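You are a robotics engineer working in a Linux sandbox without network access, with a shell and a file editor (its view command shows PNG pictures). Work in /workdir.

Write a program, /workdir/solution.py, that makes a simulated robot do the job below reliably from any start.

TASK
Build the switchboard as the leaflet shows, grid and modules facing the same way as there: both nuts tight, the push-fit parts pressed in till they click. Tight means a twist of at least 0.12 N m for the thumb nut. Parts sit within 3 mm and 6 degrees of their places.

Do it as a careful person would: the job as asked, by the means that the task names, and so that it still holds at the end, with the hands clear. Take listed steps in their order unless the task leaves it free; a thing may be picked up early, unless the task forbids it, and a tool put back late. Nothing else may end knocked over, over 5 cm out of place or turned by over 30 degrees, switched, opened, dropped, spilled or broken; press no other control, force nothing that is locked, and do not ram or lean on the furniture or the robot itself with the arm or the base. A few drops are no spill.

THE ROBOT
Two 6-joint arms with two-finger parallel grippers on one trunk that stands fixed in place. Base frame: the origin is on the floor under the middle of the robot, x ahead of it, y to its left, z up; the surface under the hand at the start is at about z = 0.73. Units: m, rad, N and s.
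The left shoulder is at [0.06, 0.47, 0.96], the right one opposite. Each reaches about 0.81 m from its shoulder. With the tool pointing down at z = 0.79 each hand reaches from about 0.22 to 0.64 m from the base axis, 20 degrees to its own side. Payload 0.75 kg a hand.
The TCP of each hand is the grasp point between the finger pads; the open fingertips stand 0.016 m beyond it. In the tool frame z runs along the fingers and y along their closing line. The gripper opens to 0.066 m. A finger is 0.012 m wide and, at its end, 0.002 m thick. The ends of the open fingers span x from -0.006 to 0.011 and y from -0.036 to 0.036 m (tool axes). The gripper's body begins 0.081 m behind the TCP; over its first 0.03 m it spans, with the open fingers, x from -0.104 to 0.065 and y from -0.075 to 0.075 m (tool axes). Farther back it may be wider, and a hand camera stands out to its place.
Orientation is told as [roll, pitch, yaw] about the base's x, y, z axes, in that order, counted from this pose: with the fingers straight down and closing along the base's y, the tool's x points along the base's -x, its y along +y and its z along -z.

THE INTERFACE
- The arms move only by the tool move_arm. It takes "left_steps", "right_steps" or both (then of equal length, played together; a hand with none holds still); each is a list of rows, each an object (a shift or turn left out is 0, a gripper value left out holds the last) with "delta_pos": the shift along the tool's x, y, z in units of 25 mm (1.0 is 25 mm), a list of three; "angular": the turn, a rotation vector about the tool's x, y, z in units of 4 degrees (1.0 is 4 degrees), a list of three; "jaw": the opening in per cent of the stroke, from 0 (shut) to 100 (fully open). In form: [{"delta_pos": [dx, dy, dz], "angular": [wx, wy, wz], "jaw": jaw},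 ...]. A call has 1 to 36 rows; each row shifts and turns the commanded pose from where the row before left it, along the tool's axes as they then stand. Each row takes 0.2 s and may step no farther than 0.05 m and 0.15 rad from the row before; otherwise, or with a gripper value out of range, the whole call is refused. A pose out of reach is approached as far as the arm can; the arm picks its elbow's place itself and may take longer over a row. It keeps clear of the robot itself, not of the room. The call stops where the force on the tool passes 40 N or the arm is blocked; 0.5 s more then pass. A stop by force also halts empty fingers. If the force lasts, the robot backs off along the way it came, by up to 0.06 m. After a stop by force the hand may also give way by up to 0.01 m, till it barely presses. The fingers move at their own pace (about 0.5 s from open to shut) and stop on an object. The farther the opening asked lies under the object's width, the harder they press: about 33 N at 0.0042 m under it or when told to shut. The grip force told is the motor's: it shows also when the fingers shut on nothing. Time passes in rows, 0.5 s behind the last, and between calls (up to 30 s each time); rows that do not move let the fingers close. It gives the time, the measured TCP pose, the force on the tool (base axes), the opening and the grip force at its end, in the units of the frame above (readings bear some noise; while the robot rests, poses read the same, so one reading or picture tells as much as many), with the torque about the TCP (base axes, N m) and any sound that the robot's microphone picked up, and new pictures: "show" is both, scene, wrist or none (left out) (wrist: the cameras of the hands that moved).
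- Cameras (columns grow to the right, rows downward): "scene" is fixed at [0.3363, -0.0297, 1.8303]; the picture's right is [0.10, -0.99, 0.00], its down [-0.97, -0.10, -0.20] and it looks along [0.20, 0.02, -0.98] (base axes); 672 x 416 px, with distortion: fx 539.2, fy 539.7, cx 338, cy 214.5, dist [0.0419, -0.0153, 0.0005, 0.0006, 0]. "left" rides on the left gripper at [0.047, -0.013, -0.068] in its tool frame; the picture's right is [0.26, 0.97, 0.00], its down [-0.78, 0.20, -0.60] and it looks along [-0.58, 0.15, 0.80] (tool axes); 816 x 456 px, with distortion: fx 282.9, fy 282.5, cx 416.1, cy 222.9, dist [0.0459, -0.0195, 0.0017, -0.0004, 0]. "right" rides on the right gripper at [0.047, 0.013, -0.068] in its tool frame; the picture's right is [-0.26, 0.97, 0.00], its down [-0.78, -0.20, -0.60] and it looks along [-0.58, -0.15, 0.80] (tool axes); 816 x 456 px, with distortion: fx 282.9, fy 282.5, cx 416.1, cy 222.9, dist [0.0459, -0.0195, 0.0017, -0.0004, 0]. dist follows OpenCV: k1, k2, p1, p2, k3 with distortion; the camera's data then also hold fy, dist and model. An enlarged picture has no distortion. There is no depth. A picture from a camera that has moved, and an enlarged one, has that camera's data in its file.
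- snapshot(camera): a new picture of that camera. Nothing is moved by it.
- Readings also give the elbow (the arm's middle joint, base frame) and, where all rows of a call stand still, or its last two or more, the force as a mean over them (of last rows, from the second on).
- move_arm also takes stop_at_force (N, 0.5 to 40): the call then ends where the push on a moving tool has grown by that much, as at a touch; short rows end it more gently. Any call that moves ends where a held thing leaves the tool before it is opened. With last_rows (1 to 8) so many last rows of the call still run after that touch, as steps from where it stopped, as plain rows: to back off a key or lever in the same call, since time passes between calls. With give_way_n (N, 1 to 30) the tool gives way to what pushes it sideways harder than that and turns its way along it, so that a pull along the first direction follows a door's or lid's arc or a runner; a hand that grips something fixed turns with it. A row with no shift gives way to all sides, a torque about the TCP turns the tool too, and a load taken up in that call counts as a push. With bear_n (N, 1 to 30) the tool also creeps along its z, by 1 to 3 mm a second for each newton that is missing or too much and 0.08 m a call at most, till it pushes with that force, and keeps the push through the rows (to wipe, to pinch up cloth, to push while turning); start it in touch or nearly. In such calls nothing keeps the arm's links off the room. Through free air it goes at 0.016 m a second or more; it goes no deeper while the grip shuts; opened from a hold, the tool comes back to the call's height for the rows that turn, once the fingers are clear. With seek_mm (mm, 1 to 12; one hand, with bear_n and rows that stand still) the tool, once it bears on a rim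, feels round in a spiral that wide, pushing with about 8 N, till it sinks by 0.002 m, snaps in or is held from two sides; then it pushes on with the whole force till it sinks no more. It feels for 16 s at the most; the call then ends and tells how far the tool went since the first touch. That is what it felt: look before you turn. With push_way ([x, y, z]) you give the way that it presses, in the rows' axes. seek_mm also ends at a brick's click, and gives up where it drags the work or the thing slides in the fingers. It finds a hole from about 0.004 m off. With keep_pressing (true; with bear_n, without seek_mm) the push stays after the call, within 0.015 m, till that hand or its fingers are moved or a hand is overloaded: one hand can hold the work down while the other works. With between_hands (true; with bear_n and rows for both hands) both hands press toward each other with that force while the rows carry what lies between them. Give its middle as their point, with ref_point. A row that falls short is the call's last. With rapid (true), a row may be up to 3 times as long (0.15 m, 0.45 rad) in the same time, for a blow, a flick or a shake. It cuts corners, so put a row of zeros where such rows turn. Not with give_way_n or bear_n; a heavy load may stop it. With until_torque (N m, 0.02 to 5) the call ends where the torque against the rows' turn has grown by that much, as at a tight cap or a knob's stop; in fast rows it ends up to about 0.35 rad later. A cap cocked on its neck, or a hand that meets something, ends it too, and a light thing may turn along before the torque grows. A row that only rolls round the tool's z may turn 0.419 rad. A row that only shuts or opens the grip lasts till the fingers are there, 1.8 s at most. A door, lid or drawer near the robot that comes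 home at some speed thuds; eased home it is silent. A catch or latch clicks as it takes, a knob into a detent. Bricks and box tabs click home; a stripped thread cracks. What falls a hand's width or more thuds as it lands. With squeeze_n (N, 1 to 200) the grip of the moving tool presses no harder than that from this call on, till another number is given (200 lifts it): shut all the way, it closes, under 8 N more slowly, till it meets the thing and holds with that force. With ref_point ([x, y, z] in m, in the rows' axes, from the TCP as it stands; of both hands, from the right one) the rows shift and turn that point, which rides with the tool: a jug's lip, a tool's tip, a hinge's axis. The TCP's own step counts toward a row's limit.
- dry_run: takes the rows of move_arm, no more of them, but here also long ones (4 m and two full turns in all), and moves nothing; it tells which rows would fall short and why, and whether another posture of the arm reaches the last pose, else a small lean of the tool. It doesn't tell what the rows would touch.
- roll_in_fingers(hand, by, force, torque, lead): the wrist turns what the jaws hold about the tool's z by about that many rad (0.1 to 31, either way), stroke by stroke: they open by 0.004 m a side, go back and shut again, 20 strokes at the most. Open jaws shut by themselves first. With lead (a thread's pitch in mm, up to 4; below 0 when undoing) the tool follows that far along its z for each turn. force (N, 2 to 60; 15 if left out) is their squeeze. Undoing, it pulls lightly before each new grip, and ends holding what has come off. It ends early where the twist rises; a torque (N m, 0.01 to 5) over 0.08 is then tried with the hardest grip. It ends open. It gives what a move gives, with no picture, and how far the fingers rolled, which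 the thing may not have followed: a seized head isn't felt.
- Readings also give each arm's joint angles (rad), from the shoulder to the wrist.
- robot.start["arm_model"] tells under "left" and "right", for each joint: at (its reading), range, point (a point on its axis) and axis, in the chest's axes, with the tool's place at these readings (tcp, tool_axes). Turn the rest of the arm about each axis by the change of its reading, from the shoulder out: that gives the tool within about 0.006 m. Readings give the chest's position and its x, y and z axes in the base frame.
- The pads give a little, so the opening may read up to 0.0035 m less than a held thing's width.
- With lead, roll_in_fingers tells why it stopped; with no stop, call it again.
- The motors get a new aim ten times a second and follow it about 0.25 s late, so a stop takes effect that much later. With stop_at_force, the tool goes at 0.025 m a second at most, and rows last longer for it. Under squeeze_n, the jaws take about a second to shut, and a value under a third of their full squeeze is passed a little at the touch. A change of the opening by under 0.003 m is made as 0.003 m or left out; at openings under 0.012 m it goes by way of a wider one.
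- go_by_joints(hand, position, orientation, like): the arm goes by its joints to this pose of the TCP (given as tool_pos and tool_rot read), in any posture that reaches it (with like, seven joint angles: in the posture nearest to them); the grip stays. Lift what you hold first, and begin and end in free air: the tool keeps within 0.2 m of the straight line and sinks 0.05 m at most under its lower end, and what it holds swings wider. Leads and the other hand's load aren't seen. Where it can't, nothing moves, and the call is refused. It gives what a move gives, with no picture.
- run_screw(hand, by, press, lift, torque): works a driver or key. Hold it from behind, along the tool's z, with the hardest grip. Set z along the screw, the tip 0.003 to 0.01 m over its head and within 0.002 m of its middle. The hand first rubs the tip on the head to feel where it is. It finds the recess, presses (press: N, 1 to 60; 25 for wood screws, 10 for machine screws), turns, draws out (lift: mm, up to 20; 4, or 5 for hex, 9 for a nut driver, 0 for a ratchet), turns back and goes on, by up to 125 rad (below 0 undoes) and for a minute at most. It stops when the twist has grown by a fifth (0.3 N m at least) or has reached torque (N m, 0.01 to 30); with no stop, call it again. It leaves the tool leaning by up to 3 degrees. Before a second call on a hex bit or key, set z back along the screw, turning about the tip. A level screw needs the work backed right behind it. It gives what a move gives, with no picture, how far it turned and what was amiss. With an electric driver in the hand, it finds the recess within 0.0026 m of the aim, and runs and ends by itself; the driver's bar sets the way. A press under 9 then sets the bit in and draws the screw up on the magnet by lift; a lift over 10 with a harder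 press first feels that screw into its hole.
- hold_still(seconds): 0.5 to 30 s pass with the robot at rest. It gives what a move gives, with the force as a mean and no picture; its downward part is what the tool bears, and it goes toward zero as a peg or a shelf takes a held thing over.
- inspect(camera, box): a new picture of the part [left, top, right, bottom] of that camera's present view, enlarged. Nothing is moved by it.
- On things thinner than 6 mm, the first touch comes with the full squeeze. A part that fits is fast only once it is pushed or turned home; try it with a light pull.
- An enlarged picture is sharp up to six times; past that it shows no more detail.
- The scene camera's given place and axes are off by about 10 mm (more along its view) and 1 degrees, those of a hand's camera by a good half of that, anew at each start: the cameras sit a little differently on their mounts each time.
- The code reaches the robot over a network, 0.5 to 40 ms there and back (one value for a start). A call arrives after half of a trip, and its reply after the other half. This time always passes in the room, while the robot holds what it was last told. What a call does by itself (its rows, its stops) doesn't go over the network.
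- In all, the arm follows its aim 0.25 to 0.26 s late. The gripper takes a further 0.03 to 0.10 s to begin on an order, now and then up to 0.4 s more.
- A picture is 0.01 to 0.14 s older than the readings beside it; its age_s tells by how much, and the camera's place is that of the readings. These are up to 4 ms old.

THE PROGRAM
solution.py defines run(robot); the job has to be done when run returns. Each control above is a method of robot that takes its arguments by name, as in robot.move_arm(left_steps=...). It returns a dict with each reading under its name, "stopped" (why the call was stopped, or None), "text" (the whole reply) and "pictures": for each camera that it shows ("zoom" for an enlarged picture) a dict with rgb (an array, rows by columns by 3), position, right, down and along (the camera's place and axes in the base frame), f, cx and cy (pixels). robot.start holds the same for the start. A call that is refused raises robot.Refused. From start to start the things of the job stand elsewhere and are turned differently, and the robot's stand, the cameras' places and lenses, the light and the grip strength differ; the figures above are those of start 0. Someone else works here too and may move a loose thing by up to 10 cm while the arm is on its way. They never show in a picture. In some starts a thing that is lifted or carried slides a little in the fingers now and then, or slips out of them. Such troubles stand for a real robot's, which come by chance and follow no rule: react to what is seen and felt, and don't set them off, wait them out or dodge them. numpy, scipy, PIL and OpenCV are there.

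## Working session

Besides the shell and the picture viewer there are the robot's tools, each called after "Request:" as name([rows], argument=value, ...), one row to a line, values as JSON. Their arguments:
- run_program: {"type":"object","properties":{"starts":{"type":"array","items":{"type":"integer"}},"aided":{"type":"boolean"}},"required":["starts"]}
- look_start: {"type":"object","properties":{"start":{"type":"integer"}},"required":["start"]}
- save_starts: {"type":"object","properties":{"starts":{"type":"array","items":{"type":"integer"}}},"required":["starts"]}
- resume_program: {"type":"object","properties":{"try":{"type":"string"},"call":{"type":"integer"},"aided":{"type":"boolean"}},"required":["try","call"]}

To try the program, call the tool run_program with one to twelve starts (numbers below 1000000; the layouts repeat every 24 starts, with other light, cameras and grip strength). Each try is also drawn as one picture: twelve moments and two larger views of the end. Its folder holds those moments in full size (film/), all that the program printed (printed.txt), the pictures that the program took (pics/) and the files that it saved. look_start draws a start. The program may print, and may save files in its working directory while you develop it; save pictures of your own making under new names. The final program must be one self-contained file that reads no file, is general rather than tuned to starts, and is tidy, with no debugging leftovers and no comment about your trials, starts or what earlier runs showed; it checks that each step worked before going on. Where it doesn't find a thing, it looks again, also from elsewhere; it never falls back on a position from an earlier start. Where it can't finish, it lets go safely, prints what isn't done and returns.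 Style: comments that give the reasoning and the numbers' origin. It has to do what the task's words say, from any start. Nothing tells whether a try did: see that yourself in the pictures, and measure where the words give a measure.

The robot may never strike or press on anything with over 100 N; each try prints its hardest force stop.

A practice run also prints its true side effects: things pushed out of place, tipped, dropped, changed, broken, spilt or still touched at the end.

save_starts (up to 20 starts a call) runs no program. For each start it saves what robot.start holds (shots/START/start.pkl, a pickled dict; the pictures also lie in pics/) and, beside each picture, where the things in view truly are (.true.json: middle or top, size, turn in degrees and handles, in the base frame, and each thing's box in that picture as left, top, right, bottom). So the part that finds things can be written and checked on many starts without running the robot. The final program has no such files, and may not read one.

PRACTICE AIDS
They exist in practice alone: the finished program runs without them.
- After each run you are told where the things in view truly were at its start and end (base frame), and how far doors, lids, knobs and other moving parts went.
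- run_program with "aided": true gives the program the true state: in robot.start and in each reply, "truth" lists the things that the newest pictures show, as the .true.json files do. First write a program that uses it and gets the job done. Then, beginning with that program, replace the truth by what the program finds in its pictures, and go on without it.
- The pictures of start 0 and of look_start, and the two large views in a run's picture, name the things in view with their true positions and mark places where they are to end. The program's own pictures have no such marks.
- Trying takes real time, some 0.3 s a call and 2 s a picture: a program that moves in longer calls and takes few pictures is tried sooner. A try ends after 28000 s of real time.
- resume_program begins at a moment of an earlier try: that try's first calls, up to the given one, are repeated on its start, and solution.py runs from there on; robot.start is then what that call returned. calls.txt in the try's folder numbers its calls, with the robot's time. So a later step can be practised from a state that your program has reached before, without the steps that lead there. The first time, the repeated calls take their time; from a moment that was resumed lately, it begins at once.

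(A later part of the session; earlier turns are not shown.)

```bash
cd /workdir && cat src/*.py > solution.py && python -m py_compile solution.py; rm -rf __pycache__; awk 'length>130{print FILENAME": "FNR}' solution.py; python -m pyflakes solution.py 2>&1 | head; grep -n -i "truth\|open(\|pickle\|imwrite\|trial\|earlier run\|start [0-9]\|debug\|TODO" solution.py; cat src/10_shape.py src/15_parts.py src/20_vision.py
```

```text
python3.13: No module named pyflakes
# --------------------------------------------------------------------------------------
# Shapes: unions of convex solids that can be ray-cast and whose edges can be looked for.
# --------------------------------------------------------------------------------------

class Solid:
    """A convex solid. `lines` are its straight edges, `rings` its round ones."""

    def __init__(self, corners, colour, lines=(), rings=()):
        self.corners = np.array(corners, float) * MM
        self.planes = np.unique(ConvexHull(self.corners).equations.round(7), axis=0)
        self.colour = colour
        self.lines = np.array(lines, float).reshape(-1, 2, 3) * MM
        self.rings = np.array(rings, float).reshape(-1, 4) * MM


def prism(outline, z0, z1, colour):
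    top = [(x, y, z1) for x, y in outline]
    return Solid(top + [(x, y, z0) for x, y in outline], colour, list(zip(top, top[1:] + top[:1])))


def box(x, y, wide, deep, z0, z1, colour, bevel=0.0, corner=0.0):
    """A rounded edge shows 0.29 of its radius inside of both its faces."""
    def ring(z, inset):
        return [(x + a * (wide / 2 - inset), y + b * (deep / 2 - inset), z)
                for a, b in ((-1, -1), (1, -1), (1, 1), (-1, 1))]
    cut = 0.29 * bevel
    lines = list(zip(ring(z0, 0.29 * corner), ring(z1, 0.29 * corner)))
    for level in ring(z0 + cut, cut), ring(z1 - cut, cut):
        lines += zip(level, level[1:] + level[:1])
    return Solid(ring(z0, 0) + ring(z1, 0), colour, lines)


def cylinder(x, y, across, z0, z1, colour, bevel=0.0, taper=0.0):
    angles = np.arange(16) * np.pi / 8
    r0, r1, cut = across / 2, (across - taper) / 2, 0.29 * bevel
    corners = [(x + r * np.cos(a), y + r * np.sin(a), z) for a in angles for z, r in ((z0, r0), (z1, r1))]
    rings = [(x, y, z1 - cut, r1 - cut)] + ([(x, y, z0 + cut, r0 - cut)] if z1 - z0 > 0.5 else [])
    solid = Solid(corners, colour, rings=rings)
    solid.barrel = np.array([x, y, z0 + bevel, z1 - bevel, r0, r1]) * MM
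    return solid


class Shape:
    def __init__(self, solids, spacing):
        self.solids = solids
        self.planes = np.vstack([s.planes for s in solids])
        self.first = np.cumsum([0] + [len(s.planes) for s in solids])[:-1]
        self.owner = np.repeat(np.arange(len(solids)), [len(s.planes) for s in solids])
        self.colours = np.array([s.colour for s in solids], float)
        corners = np.vstack([s.corners for s in solids])
        self.low, self.high = corners.min(0), corners.max(0)
        self.middle = (self.low + self.high) / 2
        self.radius = norm(corners - self.middle).max()
        self.hull = corners[ConvexHull(corners).vertices]
        self.spacing = spacing * MM
        self.barrels = [s.barrel for s in solids if len(s.rings) == 2 and s.barrel[3] - s.barrel[2] > 3 * MM]
        points, ways = [np.zeros((0, 3))], [np.zeros((0, 3))]
        for solid in solids:
            for a, b in solid.lines:
                length = norm(b - a)
                if length > 2.6 * MM:
                    n = max(2, round(length / self.spacing + 0.01))
                    rim = min(0.25, 1.0 * MM / length)  # corners are rounded: keep off them
                    share = rim + (1 - 2 * rim) * (np.arange(n) + 0.5) / n
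                    points.append(a + np.outer(share, b - a))
                    ways.append(np.tile((b - a) / length, (n, 1)))
            for x, y, z, r in solid.rings:
                n = max(8, round(2 * np.pi * r / min(self.spacing, 2 * MM)))
                c, s = np.cos(np.arange(n) * 2 * np.pi / n), np.sin(np.arange(n) * 2 * np.pi / n)
                points.append(np.c_[x + r * c, y + r * s, np.full(n, z)])
                ways.append(np.c_[-s, c, np.zeros(n)])
        self.points, self.ways = np.vstack(points), np.vstack(ways)

    def edges(self, eye):
        """Edge points with their directions; a cylinder's outline depends on the eye."""
        points, ways = [self.points], [self.ways]
        for x, y, z0, z1, r0, r1 in self.barrels:
            away = eye[:2] - (x, y)
            spread = np.arccos(min(1.0, r0 / max(norm(away), 1e-9)))
            n = max(2, round((z1 - z0) / min(self.spacing, 2 * MM)))
            z, r = np.linspace((z0, r0), (z1, r1), 2 * n + 1)[1::2].T
            for a in np.arctan2(away[1], away[0]) + np.array([-spread, spread]):
                points.append(np.c_[x + r * np.cos(a), y + r * np.sin(a), z])
                ways.append(np.tile(UP, (n, 1)))
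        return np.vstack(points), np.vstack(ways)

    def cast(self, eye, rays):
        """Distance, colour and normal where each ray first meets the shape."""
        slope = rays @ self.planes[:, :3].T
        slope[np.abs(slope) < 1e-9] = 1e-9
        t = -(self.planes[:, :3] @ eye + self.planes[:, 3]) / slope
        entries = np.where(slope < 0, t, -np.inf)
        enter = np.maximum.reduceat(entries, self.first, axis=1)
        leave = np.minimum.reduceat(np.where(slope > 0, t, np.inf), self.first, axis=1)
        enter[(enter > leave) | (enter < 0)] = np.inf
        solid = enter.argmin(1)
        face = np.where(self.owner == solid[:, None], entries, -np.inf).argmax(1)
        return enter.min(1), self.colours[solid], self.planes[face, :3]

    def lying(self, up):
        """The pose in which the shape lies on the origin with this direction of its own pointing up."""
        R = ry(-np.arctan2(np.hypot(*up[:2]), up[2])) @ rz(-np.arctan2(up[1], up[0]))
        return pose(-np.r_[R[:2] @ self.middle, (self.hull @ R[2]).min()], R)

    def distance(self, points):
        """How far each point is outside the shape at least; below 0 inside."""
        beyond = points @ self.planes[:, :3].T + self.planes[:, 3]
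        return np.maximum.reduceat(beyond, self.first, axis=1).min(1)


def room(points, bodies):
    """The least distance from the points to the bodies, up to 20 mm."""
    least = 20 * MM
    for shape, T in bodies:
        near = points[norm(points - apply(T, shape.middle)) < shape.radius + least]
        if len(near):
            least = min(least, shape.distance(apply(inv(T), near)).min())
    return least


# --------------------------------------------------------------------------------------
# The parts, measured in enlarged pictures (mm). Each stands on z = 0, and +y is the way
# that is up in the leaflet: where the triangles, the earth pin and the red marks point.
# --------------------------------------------------------------------------------------

# Colours as the cameras give them in middling light; only their ratios matter.
TABLE_GREY, WHITE, DARK, BLACK = (128, 138, 151), (178, 186, 196), (64, 70, 85), (38, 42, 49)
RED, BRASS, WOOD, BROWN = (158, 52, 62), (180, 150, 60), (100, 78, 76), (115, 85, 75)
SLATE, TEAL, STEEL = (62, 70, 88), (47, 96, 120), (160, 170, 195)
# Other looks of some: the wood as it mirrors nothing, glossy things as they mirror a lamp, the table in a shadow.
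LOOKS = [(WOOD, (48, 32, 20)), (WOOD, (190, 180, 190)), (BROWN, (140, 120, 115)), (DARK, (96, 104, 120)),
         (TABLE_GREY, (80, 92, 112))]

RIM, PLATE, STUD = 36, 4, 86  # the case's height, the grid's thickness, a stud's distance from the middle
LARGE, BARS = ("case", "grid", "cover"), ("red bar", "black bar")
WIDE, ROUND = ("outlet", "regulator"), ("nut", "knob")
TWO_WAY = (*BARS, "pilot", "fuse", "cover")  # these look the same both ways round
FACING = rz(-90 * DEG)  # as in the leaflet, seen from the robot
# The leaflet's modules in its order, with the middles of their windows in the grid.
WINDOWS = [("outlet", -24.67, -35), ("outlet", 24.67, -35), ("regulator", 25.75, 35),
           ("switch", -37, 35), ("switch", -11.25, 35), ("switch", -62.75, -35), ("switch", 62.75, -35),
           ("pilot", -62.75, 35), ("fuse", 62.75, 35)]
MODULES = {kind for kind, _, _ in WINDOWS}
# The leaflet's steps: each part with its seat in the case's frame.
STEPS = [(kind, pose(np.array(place) * MM)) for kind, *place in [
    ("red bar", 0, 28, 10), ("black bar", 0, -28, 10), ("grid", 0, 0, RIM),
    ("nut", STUD, 0, RIM + PLATE), ("nut", -STUD, 0, RIM + PLATE), *[(*window, 28) for window in WINDOWS],
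    ("cover", 0, 0, RIM), ("knob", 25.75, 35, 58)]]


def triangles(y, z):
    return [prism([(x - 6.4, y), (x + 6.4, y), (x, y + 8.4)], z, z + 0.2, WHITE) for x in (-30, 30)]


def case_shape():
    solids = [box(0, 0, 204, 152, 0, 10, WOOD)] + triangles(66.7, RIM)
    for side, colour in (1, RED), (-1, BLACK):
        solids += [box(side * 91, 0, 22, 152, 0, RIM, WOOD, 0.5, 0.5), box(0, side * 71, 160, 10, 0, RIM, WOOD, 0.5, 0.5),
                   cylinder(side * STUD, 0, 4.5, RIM, 51, STEEL)]
        for wall in -1, 1:
            solids += [box(wall * 32.25, side * 28, 2.5, 14, 10, 16.5, colour),
                       box(0, side * 28 + wall * 8.25, 62, 2.5, 10, 16.5, colour)]
    return Shape(solids, 4)


def grid_shape():
    solids = [box(0, 0, 194.5, 28, 0, PLATE, SLATE), box(0, 0, 100, 14, PLATE, 14, SLATE, 0.8, 0.8)] + triangles(60, PLATE)
    for side in -1, 1:
        ends = sorted([-97.25, 97.25] + [x + way * (21.5 if kind in WIDE else 10.25)
                                         for kind, x, y in WINDOWS for way in (-1, 1) if y * side > 0])
        solids += [box((a + b) / 2, side * 35, b - a, 42, 0, PLATE, SLATE) for a, b in zip(ends[::2], ends[1::2])]
        solids += [box(0, side * 63.5, 194.5, 15, 0, PLATE, SLATE),
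                   cylinder(side * STUD, 0, 6.6, PLATE - 0.1, PLATE + 0.05, BLACK)]
    return Shape(solids, 4)


def cover_shape():
    strips, skirt = [box(0, 0, 150, 24.4, 20, 22, TEAL)], []
    for side in -1, 1:
        strips += [box(0, side * 66.3, 150, 17, 20, 22, TEAL), box(side * 87.9, 0, 25.8, 149.6, 20, 22, TEAL, 0, 3)]
        skirt += [box(side * 99.55, 0, 2.5, 149.6, 0, 20, TEAL, 0, 3), box(0, side * 73.55, 196.6, 2.5, 0, 20, TEAL)]
    # The shadows under the strips are darker than the cover, so they count as part of it.
    shadows = [Solid(strip.corners / MM * (1, 1, 0.01), BLACK) for strip in strips]
    return Shape(strips + skirt + shadows, 4)


def bar_shape(colour):
    return Shape([box(0, 0, 60, 12, 0, 15.3, colour, 0.5, 0.5)]
                 + [cylinder(12 * k, 0, 5.5, 15.3, 16.5, BRASS, 0.4) for k in range(-2, 3)], 2)


def knob_shape():
    cap = Solid([rz(k * np.pi / 8) @ (r, 0, z) for k in range(16) for r, z in ((11.8, 12.6), (10, 14))], BROWN)
    # The glossy side mirrors the table, so it looks as bright as the top and only the outline is of use.
    side = cylinder(0, 0, 24.9, 0, 12.6, (150, 115, 100), 0.3, taper=1.3)
    return Shape([cap, side, cylinder(0, 0, 8, -0.05, 0.05, (60, 45, 35))], 1.5)


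def module_shape(wide, *marks):
    return Shape([box(0, 0, wide, 44.2, 12, 30, WHITE, 0.5, 1.5), box(0, 0, wide - 3.2, 41.2, 0, 12, DARK, 0.5, 1), *marks], 2)


def dot(x, y, across):
    return cylinder(x, y, across, 30, 30.1, BLACK)


@functools.lru_cache(maxsize=64)
def finger_shape(gap):
    """The two fingers in the tool's frame; only their outlines near the tips are looked for."""
    solids = []
    for side in -1, 1:
        def section(z, low, high, inner, outer):
            return [(x, side * (gap / MM / 2 + y), z) for x, y in ((low, inner), (high, inner), (high, outer), (low, outer))]
        tip, waist = section(16.1, -1.15, 8.77, 0.05, 2.02), section(-30, -17.34, 18.19, 4.42, 21.53)
        solids.append(Solid(tip + waist, BLACK, list(zip(tip, waist))[:3] + [tip[:2]]))
        solids.append(Solid(waist + section(-44, -22, 22, 4.4, 28) + section(-70, -22, 30, 4.4, 34), BLACK))
    return Shape(solids, 1.5)


SHAPES = {
    "case": case_shape(),
    "grid": grid_shape(),
    "cover": cover_shape(),
    "red bar": bar_shape((140, 60, 68)),
    "black bar": bar_shape((52, 57, 68)),
    "nut": Shape([cylinder(0, 0, 15.8, 0, 10.85, BRASS, 0.6)]
                 + [cylinder(0, 0, 7.1, z - 0.05, z + 0.05, (70, 58, 25)) for z in (0, 10.85)], 1.2),
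    "knob": knob_shape(),
    "outlet": module_shape(45, dot(0, 11.1, 7.5), dot(-9.5, -7.9, 5.5), dot(9.5, -7.9, 5.5)),
    "regulator": module_shape(45, cylinder(0, 0, 6, 30, 38, (135, 148, 175), 0.8),
                              *[dot(17.5 * np.sin(k * 55 * DEG), 17.5 * np.cos(k * 55 * DEG), 2.1 + 0.4 * k)
                                for k in range(-2, 3)]),
    "switch": module_shape(22.8, box(0, 13.7, 8, 3.9, 33.9, 34.3, RED),
                           Solid([(8.5 * a, 18 * b, z) for a in (-1, 1) for b in (-1, 1)
                                  for z in (30, 32.2 + 1.6 * b)], WHITE)),
    "pilot": module_shape(22.8, box(0, 0, 13.4, 25.7, 30, 32, RED, 0.5)),
    "fuse": module_shape(22.8, box(0, 0, 13.6, 30, 30, 33, BLACK, 0.5)),
}


# --------------------------------------------------------------------------------------
# Seeing: a body is a (shape, pose) pair; its edges are looked for where it should be.
# --------------------------------------------------------------------------------------

class Picture:
    def __init__(self, data):
        self.rgb = data["rgb"].astype(np.float32)
        self.size = np.array(self.rgb.shape[1::-1])
        self.f = np.array([data["f"], data.get("fy", data["f"])])
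        self.centre = np.array([data["cx"], data["cy"]])
        self.dist = np.array(data.get("dist", np.zeros(5)), float)
        axes = np.array([data["right"], data["down"], data["along"]]).T
        self.T = pose(data["position"], Rotation.from_matrix(axes).as_matrix())
        self.blurs = {}

    @property
    def eye(self):
        return self.T[:3, 3]

    def project(self, points):
        local = (points - self.eye) @ self.T[:3, :3]
        # The lens polynomial folds back far outside the picture, so it is cut off there.
        x, y = np.moveaxis(local[..., :2] / np.maximum(local[..., 2:], 1e-4), -1, 0)
        k1, k2, p1, p2 = self.dist[:4]
        r2 = np.minimum(x * x + y * y, 3.2)
        grow = 1 + k1 * r2 + k2 * r2 * r2
        cx, cy = np.clip(x, -2, 2), np.clip(y, -2, 2)
        return np.stack([x * grow + 2 * p1 * cx * cy + p2 * (r2 + 2 * cx * cx),
                         y * grow + p1 * (r2 + 2 * cy * cy) + 2 * p2 * cx * cy], -1) * self.f + self.centre

    def rays(self, pixels):
        bent = ((np.asarray(pixels, float) - self.centre) / self.f).reshape(-1, 1, 2)
        straight = cv2.undistortPoints(bent, np.eye(3), self.dist).reshape(-1, 2)
        return unit(np.c_[straight, np.ones(len(straight))]) @ self.T[:3, :3].T

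    def inside(self, pixels, margin=2):
        return ((pixels > margin) & (pixels < self.size - 1 - margin)).all(-1)

    def scale(self, point):
        """Metres to a pixel at this point."""
        return max((point - self.eye) @ self.T[:3, 2], 0.02) / self.f[0]

    def blurred(self, sigma):
        sigma = 2 ** (round(2 * np.log2(sigma)) / 2)
        if sigma not in self.blurs:
            self.blurs[sigma] = cv2.GaussianBlur(self.rgb, (0, 0), sigma)
        return self.blurs[sigma]

    def sample(self, pixels, sigma=0.7):
        """The colours at a table (rows, columns, 2) of pixel places."""
        return cv2.remap(self.blurred(sigma), pixels.astype(np.float32), None, cv2.INTER_LINEAR,
                         borderMode=cv2.BORDER_REPLICATE)


def cast(eye, rays, bodies):
    """Distance, paint, brightness and index of the body (-1: the table) along each ray."""
    depth = np.where(rays[:, 2] < -0.01, (TABLE - eye[2]) / np.minimum(rays[:, 2], -0.01), 10.0)
    # The table is put 3 mm low so that it cannot swallow a flat part whose pose is a bit off.
    depth += 3 * MM
    colour = np.tile(np.array(TABLE_GREY, float), (len(rays), 1))
    light, which = np.ones(len(rays)), np.full(len(rays), -1)
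    for i, (shape, T) in enumerate(bodies):
        to = apply(T, shape.middle) - eye
        near = np.flatnonzero(to @ to - np.maximum(rays @ to, 0) ** 2 < shape.radius ** 2)
        if len(near):
            t, own, normal = shape.cast(apply(inv(T), eye), rays[near] @ T[:3, :3])
            hit = t < depth[near]
            # The light comes from above: upright faces have about 0.65 of a top's brightness.
            light[near[hit]] = 0.65 + 0.35 * (normal[hit] @ T[2, :3])
            depth[near[hit]], colour[near[hit]], which[near[hit]] = t[hit], own[hit], i
    return depth, colour, light, which


def looks_of(paint, light):
    """The colours that these paints can have in this light, the usual ones first."""
    paints = [paint] + [np.where((paint == plain).all(-1, keepdims=True), other, paint) for plain, other in LOOKS]
    return np.array(paints) * light[..., None]


def contrast(a, b):
    return (b - a) / ((a + b) / 2 + 15)


class Edges:
    """The edge points of a body that should show in a picture, with the step in colour at each."""

    def __init__(self, picture, shape, T, others=()):
        self.picture, self.about = picture, apply(T, shape.middle)
        eye = picture.eye
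        points, ways = shape.edges(apply(inv(T), eye))
        points, ways = apply(T, points), ways @ T[:3, :3].T
        across = np.cross(unit(points - eye), ways)
        seen = picture.inside(picture.project(points), 4) & (norm(across) > 0.3)
        points, ways, across = points[seen], ways[seen], unit(across[seen])
        far = norm(points - eye)
        step = np.maximum(0.5 * MM, 1.2 * far / picture.f[0])
        targets = np.vstack([points + k * across * step[:, None] for k in (-1, 1, 0)])
        depth, paint, light, which = (a.reshape(3, len(points), *a.shape[1:])
                                      for a in cast(eye, unit(targets - eye), [(shape, T), *others]))
        own = which[:2] == 0
        shown = (depth[2] > far - 1.5 * MM) & own.any(0) & (own | (depth[:2] > far - 4 * MM)).all(0)
        jumps = np.array([contrast(*look[:2]) for look in looks_of(paint, light)])
        keep = shown & (norm(jumps[0]) > 0.28)
        self.points, self.ways, size = points[keep], ways[keep], np.maximum(norm(jumps[:, keep]), 0.28)
        # Times the whole step in colour that is expected, these give 1.
        self.hues = jumps[:, keep] / (size * np.minimum(size, 1.0))[..., None]
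        # Where a thing meets the table or a finger, shadows blur the edge, so those edges count little.
        foot = (which[:2] < 0).any(0) & (points[:, 2] < TABLE + 1.5 * MM) | (~own & (paint[:2] == BLACK).all(-1)).any(0)
        # Two faces of one paint differ by the light alone: in a shadow hardly, or the other way round.
        self.crease = norm(contrast(*paint[:2]))[keep] < 0.28
        self.weight = np.where(foot[keep], 0.25, np.where(self.crease, 0.6, 1.0))

    def __len__(self):
        return len(self.points)

    def placed(self, twist):
        """Points, pixels and the edges' normals in the picture, with the body moved by a twist."""
        D = twist_pose(twist, self.about)
        points = apply(D, self.points)
        pixels, ahead = self.picture.project(np.stack([points, points + self.ways @ D[:3, :3].T * 1e-4]))
        along = unit(ahead - pixels)
        return points, pixels, np.c_[-along[:, 1], along[:, 0]]

    def slopes(self, points, pixels, normals):
        """Pixels along each normal for a unit of each part of a twist."""
        shift = ((self.picture.project(points + np.eye(3)[:, None] * 1e-5) - pixels) * normals).sum(2).T * 1e5
        return np.c_[shift, np.cross(points - self.about, shift)]

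    def measure(self, twist, reach):
        """For each point: its slopes, how many pixels off the edge is, and how clear it is (0 to 1)."""
        points, pixels, normals = self.placed(twist)
        pace = max(0.5, reach / 10)
        offsets = np.arange(-round(reach / pace) - 2, round(reach / pace) + 3) * pace
        line = pixels[:, None] + offsets[:, None] * normals[:, None]
        side = normals[:, None, ::-1] * (1.5, -1.5)
        profile = sum(self.picture.sample(line + k * side, max(0.7, 0.7 * pace)) for k in (-1, 0, 1)) / 3
        rise = (profile[:, 4:] - profile[:, :-4]) / (profile.mean(1, keepdims=True) + 15)
        response = np.einsum("nkc,hnc->hnk", rise, self.hues).max(0)
        response = np.where(self.crease[:, None], np.maximum(response, -0.6 * response), response)
        offsets = offsets[3:-3]
        peak = (response[:, 1:-1] >= response[:, :-2]) & (response[:, 1:-1] > response[:, 2:])
        liking = np.minimum(response[:, 1:-1], 0.6) * np.exp(-(offsets / reach) ** 2)
        best = np.where(peak, liking, -9).argmax(1)
        rows = np.arange(len(best))
        a, b, c = (response[rows, best + k] for k in range(3))
        fine = np.clip(0.5 * (a - c) / np.minimum(a - 2 * b + c, -1e-6), -0.5, 0.5)
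        clear = np.clip((b - 0.05) / 0.15, 0, 1) * peak[rows, best] * self.picture.inside(pixels)
        return self.slopes(points, pixels, normals), offsets[best] + fine * pace, clear

    def facing(self):
        """How much each edge point tells about each of six directions in the picture."""
        angles = np.arange(6) * np.pi / 6
        return (self.placed(np.zeros(6))[2] @ [np.cos(angles), np.sin(angles)]) ** 4

    def score(self, clear, miss):
        """The share of edges that agree. Long edges agree even if slid along, so the worst direction counts too."""
        agree = clear * np.exp(-0.5 * (miss / 2.5) ** 2)
        due = np.where(self.crease, np.maximum(clear, 0.3 * self.weight), self.weight)
        overall = agree.sum() / due.sum()
        return np.sqrt(overall * ((agree @ self.facing + 5 * overall) / (due @ self.facing + 5)).min())


class Fit:
    """A twist for each set of edges that lays it onto its picture, and the share of it that agrees."""

    def __init__(self, sets, spread, coarse=False):
        """`spread` is the joint covariance of the twists before looking."""
        reaches, twists = [], np.zeros((len(sets), 6))
        for i, edges in enumerate(sets):
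            J = edges.slopes(*edges.placed(np.zeros(6)))
            own = spread[6 * i:6 * i + 6, 6 * i:6 * i + 6]
            reach = 2.5 * np.sqrt(((J @ own) * J).sum(1).mean())
            radius = 1.6 * reach * edges.picture.scale(edges.about)
            # From far off, single edge points would take the wrong edges: slide the whole outline first.
            if coarse and reach > 8 and radius > 12 * MM:
                step = 3 * MM / norm(edges.points - edges.about).max()
                n = min(8, round(2.5 * np.sqrt(own[5, 5]) / step))
                _, D = slide(edges, min(radius, 0.11), np.arange(-n, n + 1) * step)[0]
                twists[i], reach = twist_of(D, edges.about), max(8, min(reach / 6, 20))
            reaches.append(np.clip(reach, 3.0, 40.0))
        last = 0
        while last < 2:
            last += max(reaches) <= 3.0
            found = []
            for edges, twist, reach in zip(sets, twists, reaches):
                J, off, clear = edges.measure(twist, reach)
                # Edges are found to 0.4 pixels, and the shapes are true to 0.12 mm.
                noise = np.maximum(np.hypot(0.4, 0.12 * MM * norm(J[:, :3])), reach / 8)
                found.append((J / noise[:, None], (off + J @ twist) / noise, clear * edges.weight))
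            for width in 6, 4, 3, 2, 2:
                infos, pulls, self.scores = [], [], []
                for edges, twist, (J, off, clear) in zip(sets, twists, found):
                    miss = off - J @ twist
                    # Neighbouring points err together: about six count as one measurement.
                    weight = clear / (1 + (miss / width) ** 2) ** 2 / 6
                    info, pull = J.T @ (J * weight[:, None]), J.T @ (weight * off)
                    # Shading shifts all edges of a body alike, by about a fifth of a pixel.
                    floor = np.r_[[0.2 * edges.picture.scale(edges.about)] * 3, [0.05 * DEG] * 3] ** 2
                    soften = np.linalg.inv(np.eye(6) + info * floor)
                    infos.append(soften @ info)
                    pulls.append(soften @ pull)
                    self.scores.append(edges.score(clear, miss))
                info = block_diag(*infos)
                solved = np.linalg.solve(np.eye(len(info)) + info @ spread, np.c_[np.concatenate(pulls), info])
                self.pull, self.gain = solved[:, 0], solved[:, 1:]
                twists = (spread @ self.pull).reshape(-1, 6)
            reaches = [max(0.6 * reach, 3.0) for reach in reaches]
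        self.motions = [twist_pose(twist, edges.about) for twist, edges in zip(twists, sets)]


def slide(edges, radius, turns=(0.0,), keep=1):
    """Coarse search: the best motions along the table (within `radius`, by these turns) with their scores."""
    picture, about = edges.picture, edges.about
    if len(edges) < 6:
        return []
    pace = max(1.0, max(1.2 * MM, radius / 14) / picture.scale(about))
    pick = np.arange(0, len(edges), 1 + len(edges) // 160)
    middle = picture.project(about)
    span = int(np.ceil(radius / picture.scale(about) / pace))
    placed = [edges.placed(np.r_[0, 0, 0, 0, 0, a])[1:] for a in turns]
    extent = min(max(np.abs(p[pick] - middle).max() for p, _ in placed), 2 * picture.size.max())
    half = int(extent / pace) + span + 3
    mesh = middle + pace * np.stack(np.meshgrid(*[np.arange(-half, half + 1)] * 2), -1)
    patch = np.log(picture.sample(mesh, 0.7 * pace) + 15)
    slope = np.concatenate(np.gradient(patch, axis=(1, 0)), 2) * picture.inside(mesh)[..., None]
    slope = slope.reshape(-1, 6)
    shifts = np.array([s for s in itertools.product(range(-span, span + 1), repeat=2) if np.hypot(*s) <= span + 0.5])
    hues = np.unique(edges.hues[:, pick], axis=0)
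    weight = edges.weight[pick] / edges.weight[pick].sum()
    stride = np.array([1, 2 * half + 1])
    scores = []
    for pixels, normals in placed:
        cells = np.clip(np.round((pixels[pick] - middle) / pace).astype(int) + half, span, 2 * half - span)
        wanted = (normals[pick, :, None] * hues[:, :, None]).reshape(len(hues), -1, 6).astype(np.float32)
        response = np.einsum("nkc,hnc->hnk", slope[(cells @ stride)[:, None] + shifts @ stride], wanted).max(0)
        scores.append(weight @ np.clip(response / 0.22, -0.5, 1))
    scores, found = np.array(scores), []
    for _ in range(keep):
        i, j = np.unravel_index(scores.argmax(), scores.shape)
        ray = picture.rays(middle + pace * shifts[j])[0]
        there = picture.eye + ray * (about[2] - picture.eye[2]) / min(ray[2], -0.05)
        found.append((float(scores[i, j]), twist_pose(np.r_[there - about, 0, 0, turns[i]], about)))
        scores[np.ix_(np.abs(wrap(np.array(turns) - turns[i])) < 25 * DEG, norm(shifts - shifts[j]) < 2.5)] = -1
    return found


def settle(picture, shape, T, spreads, others=()):
    """Fits one body from a rough pose, once for each spread: its score and its pose."""
    score = 0.0
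    for spread in spreads:
        edges = Edges(picture, shape, T, others)
        if len(edges) < 10:
            return 0.0, T
        fit = Fit([edges], np.diag(spread ** 2))
        score, T = fit.scores[0], fit.motions[0] @ T
    return score, T
```

```bash
cd /workdir && cat src/25_search.py src/30_chart.py src/50_grasp.py
```

```text
# --------------------------------------------------------------------------------------
# Searching: colour suggests places, the outline confirms one, the markings tell which
# part it is and which way it faces.
# --------------------------------------------------------------------------------------

Guess = collections.namedtuple("Guess", "merit score share T")
CELL = 4 * MM
# The table between the robot's stand, the leaflet and the two walls.
FIELD = np.stack(np.meshgrid(np.arange(0.18, 0.82, CELL), np.arange(-0.6, 0.6, CELL), indexing="ij"), -1)
# Parts that have the same outline, and the turns (degrees) that leave it as it is.
LOOKALIKES = [(WIDE, (0, 90, 180, 270)), (("switch", "pilot", "fuse"), (0, 180)), (BARS, (0,)),
              (("case",), (0, 180)), (("grid",), (0, 180))]


def tone(colour):
    """Colours on a scale where light only adds a constant; gloss and shade count less than hue."""
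    level = np.log(np.asarray(colour, float) + 15)
    return level - 0.6 * level.mean(-1, keepdims=True)


def likely_places(picture, shape, bodies, count, side=UP):
    """Points over the table where a patch has the size and colour of the shape's side and is none of the bodies."""
    top = lattice(0.6 * shape.low * (1, 1, 0), 0.6 * shape.high * (1, 1, 0), shape.radius / 20)
    depth, paint = shape.cast(UP, unit(top - UP))[0], shape.cast(side, unit(top - side))[1]
    hit = np.isfinite(depth)
    wanted = np.median(tone(paint[hit]), axis=0) - tone(TABLE_GREY)
    points = np.dstack([FIELD, np.full(FIELD.shape[:2], TABLE + 1 - np.median(depth[hit]))])
    pixels = picture.project(points)
    rays = unit(points - picture.eye).reshape(-1, 3)
    free = picture.inside(pixels) & (cast(picture.eye, rays, bodies)[3] < 0).reshape(FIELD.shape[:2])
    free = cv2.erode(free.astype(np.uint8), np.ones((3, 3))) > 0
    if free.sum() < 500:
        return []
    tones = tone(picture.sample(pixels))
    # The table is the smooth surface that most of the cells follow.
    x, y = np.moveaxis(FIELD - (0.5, 0), -1, 0)
    terms = np.dstack([x ** i * y ** j for i in range(3) for j in range(3)])
    A, b = terms[free][::5], tones[free][::5]
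    off = b - np.percentile(b, 60, axis=0)
    for width in 0.2, 0.15, 0.1, 0.07:
        weight = 1 / (1 + (norm(off)[:, None] / width) ** 2)
        table = np.linalg.lstsq(A * weight, b * weight, rcond=None)[0]
        off = b - A @ table
    tones -= terms @ table
    share = tones @ wanted / (wanted @ wanted)
    liking = np.clip(np.minimum(share, 1) - norm(tones - share[..., None] * wanted) / norm(wanted), 0, 1) * free
    size = shape.radius / 2.5 / CELL
    liking = cv2.GaussianBlur(liking, (0, 0), size) - cv2.GaussianBlur(liking, (0, 0), 3 * size)
    peaks = (liking >= cv2.dilate(liking, np.ones((7, 7)))) & (liking > 0.02)
    return points[peaks][np.argsort(-liking[peaks])[:count]]


def changes(picture, earlier):
    """How much each pixel differs from an earlier picture, from 0 (by grain alone) to 1."""
    change = tone(picture.blurred(1)) - tone(earlier.blurred(1))
    return np.clip((norm(change - np.median(change, axis=(0, 1))) - 0.04) / 0.1, 0, 1)


def changed_places(picture, change, shape, bodies, near, count):
    """Points on table and bodies round `near` where a patch of the shape's size has changed."""
    change = cv2.GaussianBlur(change, (0, 0), shape.radius / 2.5 / picture.scale(near))
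    rows, columns = np.nonzero((change >= cv2.dilate(change, np.ones((9, 9)))) & (change > 0.1))
    if not len(rows):
        return []
    rays = picture.rays(np.c_[columns, rows])
    points = picture.eye + rays * cast(picture.eye, rays, bodies)[0][:, None]
    return points[np.argsort(-change[rows, columns] / (1 + (norm(points - near) / 0.15) ** 2))[:count]]


def outline_near(picture, kind, place, others):
    """The best fit of a part that stands on the table near this place: its score and its pose."""
    shape, found = SHAPES[kind], []
    radius = min(10 * MM + 0.7 * shape.radius, 55 * MM)
    # Which edges show depends on the turn, so they are worked out anew every 30 degrees.
    for yaw in [0] if kind in ROUND else range(-165, 0, 30):
        T = pose((*place[:2], TABLE), rz(yaw * DEG))
        turns = [0.0] if kind in ROUND else np.arange(-12.5, 15, 5) * DEG
        found += [(score, D @ T) for score, D in slide(Edges(picture, shape, T, others), radius, turns, 2)]
    found = sorted(found, key=lambda f: -f[0])[:3]
    spreads = [on_table(1.5 + 0.03 * shape.radius / MM, 2), on_table(1, 1)]
    return max([settle(picture, shape, T, spreads, others) for score, T in found if score > 0.15] + [(0.0, None)],
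               key=lambda f: f[0])


def likeness(picture, bodies, others):
    """For each of some rival bodies: the share that it explains of the colours in and round them all."""
    shape, T = bodies[0]
    outline = picture.project(np.vstack([apply(T, shape.hull) for shape, T in bodies]))
    pace = min(shape.radius / 30, 2 * MM) / picture.scale(T[:3, 3])
    low, high = np.maximum(outline.min(0) - 6 * pace, 0), np.minimum(outline.max(0) + 6 * pace, picture.size - 1)
    if (high - low).min() < 12 * pace:
        return np.zeros(len(bodies))
    pixels = np.stack(np.meshgrid(*[np.arange(a, b, pace) for a, b in zip(low, high)]), -1)
    rays = picture.rays(pixels)
    casts = [cast(picture.eye, rays, [body, *others]) for body in bodies]
    which = np.array([hit[3] for hit in casts]).reshape(-1, *pixels.shape[:2])
    near = (cv2.dilate((which == 0).any(0).astype(np.uint8), np.ones((9, 9))) > 0) & (which <= 0).any(0)
    if (which[0] == 0).sum() < max(100, 0.5 * (cast(picture.eye, rays, bodies[:1])[3] == 0).sum()):
        return np.zeros(len(bodies))
    blur = max(1.0, 0.9 / pace)
    seen, shares = tone(picture.sample(pixels, max(0.5, 0.9 * pace)))[near], []
    for _, paint, light, _ in [cast(picture.eye, rays, others), *casts]:
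        looks = [tone(cv2.GaussianBlur(look.reshape(*near.shape, 3), (0, 0), blur))[near] for look in looks_of(paint, light)]
        shares.append(max(1 - (seen - look).var(0).sum() / (seen.var(0).sum() + look.var(0).sum()) for look in looks))
    # What the other things explain without any of the rivals does not count.
    without = max(0.0, shares[0])
    return (np.array(shares[1:]) - without) / (1 - without)


def convincing(score, share):
    """True parts score 0.65 and more and have a likeness of 0.55 and more; false ones up to 0.6 and 0.4."""
    return score > 0.52 and share > 0.35 and score + share > 1.15


def identify(picture, kind, T, others, alone=False):
    """The kind (or this one alone) and facing that suit an outline best: edge score, likeness, kind and pose."""
    kinds, turns = next((group for group in LOOKALIKES if kind in group[0]), ((kind,), (0,)))
    options = [(other, T @ pose(R=rz(angle * DEG))) for other in ([kind] if alone else kinds) for angle in turns
               if not (angle and other in TWO_WAY)]
    bodies = [(SHAPES[other], turned) for other, turned in options]
    scores = np.array([settle(picture, *body, [spread_of(4, 1)], others)[0] for body in bodies])
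    shares = likeness(picture, bodies, others)
    best = (scores + shares).argmax()
    return scores[best], shares[best], *options[best]


class Relief:
    """The heights of the table and the bodies round a place, for finding where a fallen shape comes to rest."""

    def __init__(self, shape, place, bodies):
        self.shape, self.bodies, self.middle, self.pace = shape, bodies, place[:2], (1.5 * shape.radius + 0.05) / 100
        eye, cells = np.r_[self.middle, TABLE + 50], lattice((-100, -100), (100, 100), 1) * self.pace
        rays = unit(np.c_[cells, np.full(len(cells), -50)])
        self.heights = np.maximum(TABLE, eye[2] + rays[:, 2] * cast(eye, rays, bodies)[0]).reshape(201, 201)

    def lodged(self, T, eye, play=2 * MM):
        """The pose slid along the line of sight until the shape rests; its sides may cut into bodies by `play`."""
        own = np.vstack([self.shape.hull, self.shape.points])
        points, middle = apply(T, own - play * np.sign(own - self.shape.middle)), apply(T, self.shape.middle)
        points[:, 2], ray = apply(T, own)[:, 2], unit(middle - eye)
        ahead = min(cast(eye, ray[None], self.bodies)[0][0] - norm(middle - eye), (TABLE - points[:, 2].min()) / ray[2])
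        shifts = np.outer(ahead - np.arange(80) * MM, ray)
        points = points + shifts[:, None]
        cells = np.clip(np.round((points[..., :2] - self.middle) / self.pace).astype(int) + 100, 0, 200)
        clear = (points[..., 2] > self.heights[cells[..., 0], cells[..., 1]] - 0.5 * MM).all(1)
        return pose(shifts[clear.argmax()]) @ T


def judged(picture, shape, fits, others):
    """Guesses for rival fits; their merit counts the colours twice, for edges favour the pose that shows fewest."""
    shares = likeness(picture, [(shape, T) for _, T in fits], others) if fits else []
    return [Guess(score + 2 * share, score, share, T) for (score, T), share in zip(fits, shares)]


def tumbled_near(picture, kind, place, bodies, hiding, seats):
    """Guesses for a part that lies anyhow and on anything near this place, or has dropped into one of its seats."""
    shape, others = SHAPES[kind], bodies + hiding
    fits = [settle(picture, shape, raised(T, 3 * MM), [spread_of(1.5, 1)] * 2, others)
            for T in seats if norm((place - T[:3, 3])[:2]) < shape.radius]
    lodged = functools.partial(Relief(shape, place, bodies).lodged, eye=picture.eye)

    def propped(T):
        return room(apply(T, shape.points), bodies) < 1.5 * MM

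    def starts(ups, count):
        """The most promising poses with one of these directions up."""
        found = []
        for up in ups:
            # A nut is the same both ways up; the wide plates can only come to lie a little aslant.
            if kind in ROUND and (up[1] or up[0] < 0) or up[2] < (0.1 if kind in LARGE else 0 if kind == "nut" else -1):
                continue
            rest = shape.lying(np.multiply(up, (1, 1, 6 if kind in LARGE else 1)))
            for yaw in [0] if kind in ROUND and not up[0] else range(0, 360, 30):
                R = rz(yaw * DEG) @ rest[:3, :3]
                T = lodged(pose(place - R @ shape.middle, R))
                slid = slide(Edges(picture, shape, T, others), 8 * MM + 0.5 * shape.radius, np.array([-10, 0, 10]) * DEG)
                found += [(score, lodged(D @ T)) for score, D in slid if score > 0.15]
        return [T for _, T in sorted(found, key=lambda f: -f[0])[:count]]

    def try_aslant(T):
        for degrees in 12, 5:
            T = lodged(settle(picture, shape, T, [spread_of(degrees / 4, degrees)], others)[1])
        if propped(T):
            # With three more ways to move, a wrong pose fits better too, so it has to win by a margin.
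            score, T = settle(picture, shape, T, [spread_of(1, 2)], others)
            fits.append((score - 0.12, T))

    # Upside down, the regulator leans on its shaft by 22 degrees, a switch on its rocker by 6.
    overturned = {"regulator": 0.4 * AXES[:4], "switch": 0.1 * AXES[2:3]}.get(kind, 0 * AXES[:1]) - UP
    for T in itertools.chain(*[starts([up], 4) for up in [*AXES[:5], *overturned]]):
        # Once it is lined up, it may sink in between the things that it lay on.
        level = lodged(settle(picture, shape, T, [on_table(3, 5)], others)[1])
        score, level = settle(picture, shape, level, [on_table(1, 1)], others)
        if stands(level) and score > 0.3:
            score, _, _, level = identify(picture, kind, level, others, alone=True)
        fits.append((score, level))
        if propped(T):
            try_aslant(T)
    if any(own.distance(apply(inv(T), [place])) < 1.5 * shape.radius for own, T in bodies):
        for T in starts([up for up in itertools.product((-1, 0, 1), repeat=3) if np.abs(up).sum() > 1], 12):
            try_aslant(T)
    # A part that is cut off by the picture's edge would fit in many ways.
    fits = [fit for fit in fits if picture.inside(picture.project(apply(fit[1], shape.points))).mean() > 0.85]
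    return judged(picture, shape, sorted(fits, key=lambda fit: -fit[0])[:12], others)


# --------------------------------------------------------------------------------------
# The chart: one Kalman filter over the parts' poses and the errors of arms and cameras.
# Every picture improves all of them, so the motors' readings come to give the true pose.
# --------------------------------------------------------------------------------------

AGREES = 0.47  # a body in its true pose scores 0.6 to 0.9, one that is 9 mm off 0.1 to 0.4


class Frame:
    """An uncertain pose that rides on a parent (None: the table); errors are in its own axes."""

    def __init__(self, chart, parent, T, spread, shape=None):
        self.chart, self.shape = chart, shape
        self.slot = slice(len(chart.P), len(chart.P) + 6)
        chart.frames.append(self)
        chart.P = np.pad(chart.P, (0, 6))
        self.put(parent, T, spread)

    def put(self, parent, T, spread):
        """Forgets what was known of the frame and sets it at T."""
        self.parent = parent
        self.local = T if parent is None else inv(parent.T) @ T
        self.chart.P[self.slot] = self.chart.P[:, self.slot] = 0
        self.doubt(spread)

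    def doubt(self, spread, axes=np.eye(3)):
        """Adds to the frame's uncertainty, along the table's axes or those given."""
        R = np.kron(np.eye(2), self.T[:3, :3].T @ axes)
        self.chart.P[self.slot, self.slot] += R * spread ** 2 @ R.T

    @property
    def T(self):
        return self.local if self.parent is None else self.parent.T @ self.local

    @property
    def p(self):
        return self.T[:3, 3]

    @property
    def body(self):
        return self.shape, self.T

    def own_slopes(self, about):
        T = self.T
        R = T[:3, :3]
        return np.block([[R, np.cross(R.T, about - T[:3, 3]).T], [np.zeros((3, 3)), R]])

    def slopes(self, about):
        """The frame's twist about a point for a unit of each error in the chart."""
        A = np.zeros((6, len(self.chart.P))) if self.parent is None else self.parent.slopes(about)
        A[:, self.slot] = self.own_slopes(about)
        return A

    def correct(self, change):
        self.local = self.local @ pose(change[:3], turn(change[3:]))


class Chart:
    def __init__(self):
        self.frames, self.P = [], np.zeros((0, 0))

    def tie(self, frame, camera):
        """Notes that the frame was placed by this camera's picture, and so shares the camera's errors."""
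        A = frame.slopes(frame.p) - camera.slopes(frame.p)
        H = np.vstack([np.cross(unit(frame.p - camera.p), A[:3].T).T / MM, A[5] / (2 * DEG)])
        PH = self.P @ H.T
        self.P -= PH @ np.linalg.solve(H @ PH + np.eye(4), PH.T)

    def learn(self, picture, camera, frames, hiding=()):
        """Corrects the chart by those frames that agree with the picture; gives each one's score."""
        picture.T = camera.T
        bodies = {frame: frame.body for frame in frames}
        sets = {frame: Edges(picture, *bodies[frame], [bodies[f] for f in frames if f is not frame] + list(hiding))
                for frame in frames}
        sets = {frame: edges for frame, edges in sets.items() if edges.weight.sum() >= 16}
        scores = {}
        while sets:
            A = np.vstack([frame.slopes(edges.about) - camera.slopes(edges.about) for frame, edges in sets.items()])
            PA = self.P @ A.T
            fit = Fit(list(sets.values()), A @ PA, coarse=True)
            scores.update(zip(sets, fit.scores))
            if min(fit.scores) > AGREES:
                change = PA @ fit.pull
                for frame in self.frames:
                    frame.correct(change[frame.slot])
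                self.P -= PA @ fit.gain @ PA.T
                self.P = (self.P + self.P.T) / 2
                picture.T = camera.T
                break
            sets = {frame: edges for frame, edges in sets.items() if scores[frame] > AGREES}
        return scores


# --------------------------------------------------------------------------------------
# Grasps. The pads always lie flat on two faces; the tool may lean about its closing line,
# which lengthens the arm's reach without tilting the part.
# --------------------------------------------------------------------------------------

Grasp = collections.namedtuple("Grasp", "T width opening cost")


# The rail, the bracket behind it and the hand camera (mm, tool frame), each with 5 mm to spare.
HAND_BODY = MM * np.vstack([lattice((-30, -80, -105), (38, 80, -68), 14), lattice((-115, -28, -140), (-55, 28, -90), 14),
                            lattice((35, -28, -92), (68, 28, -60), 14)])


def hand_points(gap):
    """Points on the hand's surface, in the tool's frame."""
    share = np.linspace(0, 1, 16)[:, None, None] ** 1.5
    tip = np.array([(x, y, 16) for x in (-1.2, 3.8, 8.8) for y in (0, 2)])
    root = np.array([(x, y, -44) for x in (-22, 3, 28) for y in (4, 22)])
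    finger = (tip + share * (root - tip)).reshape(-1, 3) * MM + (0, gap / 2, 0)
    return np.vstack([finger, finger * (1, -1, 1), HAND_BODY])


def tool_at(tip, yaw, lean=0.0):
    R = rz(yaw) @ ry(lean) @ DOWN
    return pose(np.asarray(tip, float) - R @ TIP, R)


@functools.lru_cache(maxsize=None)
def grasps_of(kind, to_fit):
    """Grasps in the part's frame. In the case there is room for the fingers only along y."""
    size = SHAPES[kind].high - SHAPES[kind].low
    # Heights are those of the fingertips (mm). The grid is taken by its rib, the cover by its middle
    # strip; by no more than that strip's thickness where it has fallen onto the modules.
    if kind in ROUND:
        heights, ways = [3.0], [(yaw, size[0]) for yaw in range(0, 360, 30)]
    else:
        heights = {"grid": [5.5], "cover": [17.5, 19.7]}.get(kind, [20.0 if kind in MODULES else 8.0])
        width = {"grid": 14 * MM, "cover": 24.4 * MM}.get(kind, size[1])
        ways = [(0, width), (180, width)]
        if not to_fit and size[0] < STROKE - 5 * MM:
            ways += [(90, size[0]), (270, size[0])]
    found = []
    for height, (yaw, width), lean in itertools.product(heights, ways, range(-36, 37, 6)):
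        # Leaning lowers a corner of the 10 mm tip; the pad's middle, 4 mm up, stays over the part's.
        slant = np.sin(lean * DEG)
        tip = rz(yaw * DEG) @ (-4 * slant, 0, height + 3 * abs(slant)) * MM
        cost = (lean / 20) ** 2 + (width > 50 * MM) + 0.15 * (height - heights[0])
        found.append(Grasp(tool_at(tip, yaw * DEG, lean * DEG), width, min(width + 10 * MM, STROKE), cost))
    return found


@functools.lru_cache(maxsize=None)
def tumbling_grasps(kind, depth=13 * MM):
    """Grasps from all sides. Taken leaning one way and set down leaning the other, a part is turned over."""
    shape, found = SHAPES[kind], []
    middle = 21 * MM * UP if kind in MODULES else shape.middle
    half = shape.solids[0].corners.max(0) - middle
    closings = [rz(yaw * DEG) for yaw in range(0, 360, 30 if kind in ROUND else 90)] + [rx(np.pi / 2), rx(-np.pi / 2)]
    for closing, lean in itertools.product(closings, np.arange(0, 360, 7.5)):
        R = closing @ ry(lean * DEG) @ DOWN
        # The tips go so deep past the part's surface, but not beyond its middle.
        tip = middle - R[:, 2] * max(0.0, 1 / (np.abs(R[:, 2]) / half).max() - depth)
        a, b = (1 - shape.cast(tip - 3 * MM * R[:, 2] + way, -way[None])[0][0] for way in (R[:, 1], -R[:, 1]))
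        # Gripped short of its full width, a round part would be squeezed out.
        if 1.8 * norm(R[:, 1] * half) < a + b < STROKE - 5 * MM:
            T = pose(tip + R[:, 1] * (a - b) / 2 - R @ TIP, R)
            found.append(Grasp(T, a + b, min(a + b + 12 * MM, STROKE), 3 + (a + b > 50 * MM)))
    return found


def sides_up(kind, grasp):
    """The directions in the part that can point up while it stands on the table in this grasp."""
    across, along, hand = grasp.T[:3, 1], grasp.T[:3, 2], apply(grasp.T, hand_points(grasp.opening))
    axes = rz(np.arctan2(across[1], across[0]) * (kind in ROUND and abs(across[2]) < 0.5)).T
    # The tool leans by 53 degrees at most, and no part of the hand may touch the table.
    return [tuple(up.round(6) + 0.0) for up in np.vstack([axes, -axes])
            if abs(up @ across) < 0.3 and -up @ along > 0.6 and (hand @ up).min() > (SHAPES[kind].hull @ up).min()]


def short_of(T, distance):
    """The tool's pose so far back along the steepest way on which the fingers pass a part."""
    return pose(distance * unit(UP - T[2, 1] * T[:3, 1])) @ T
```

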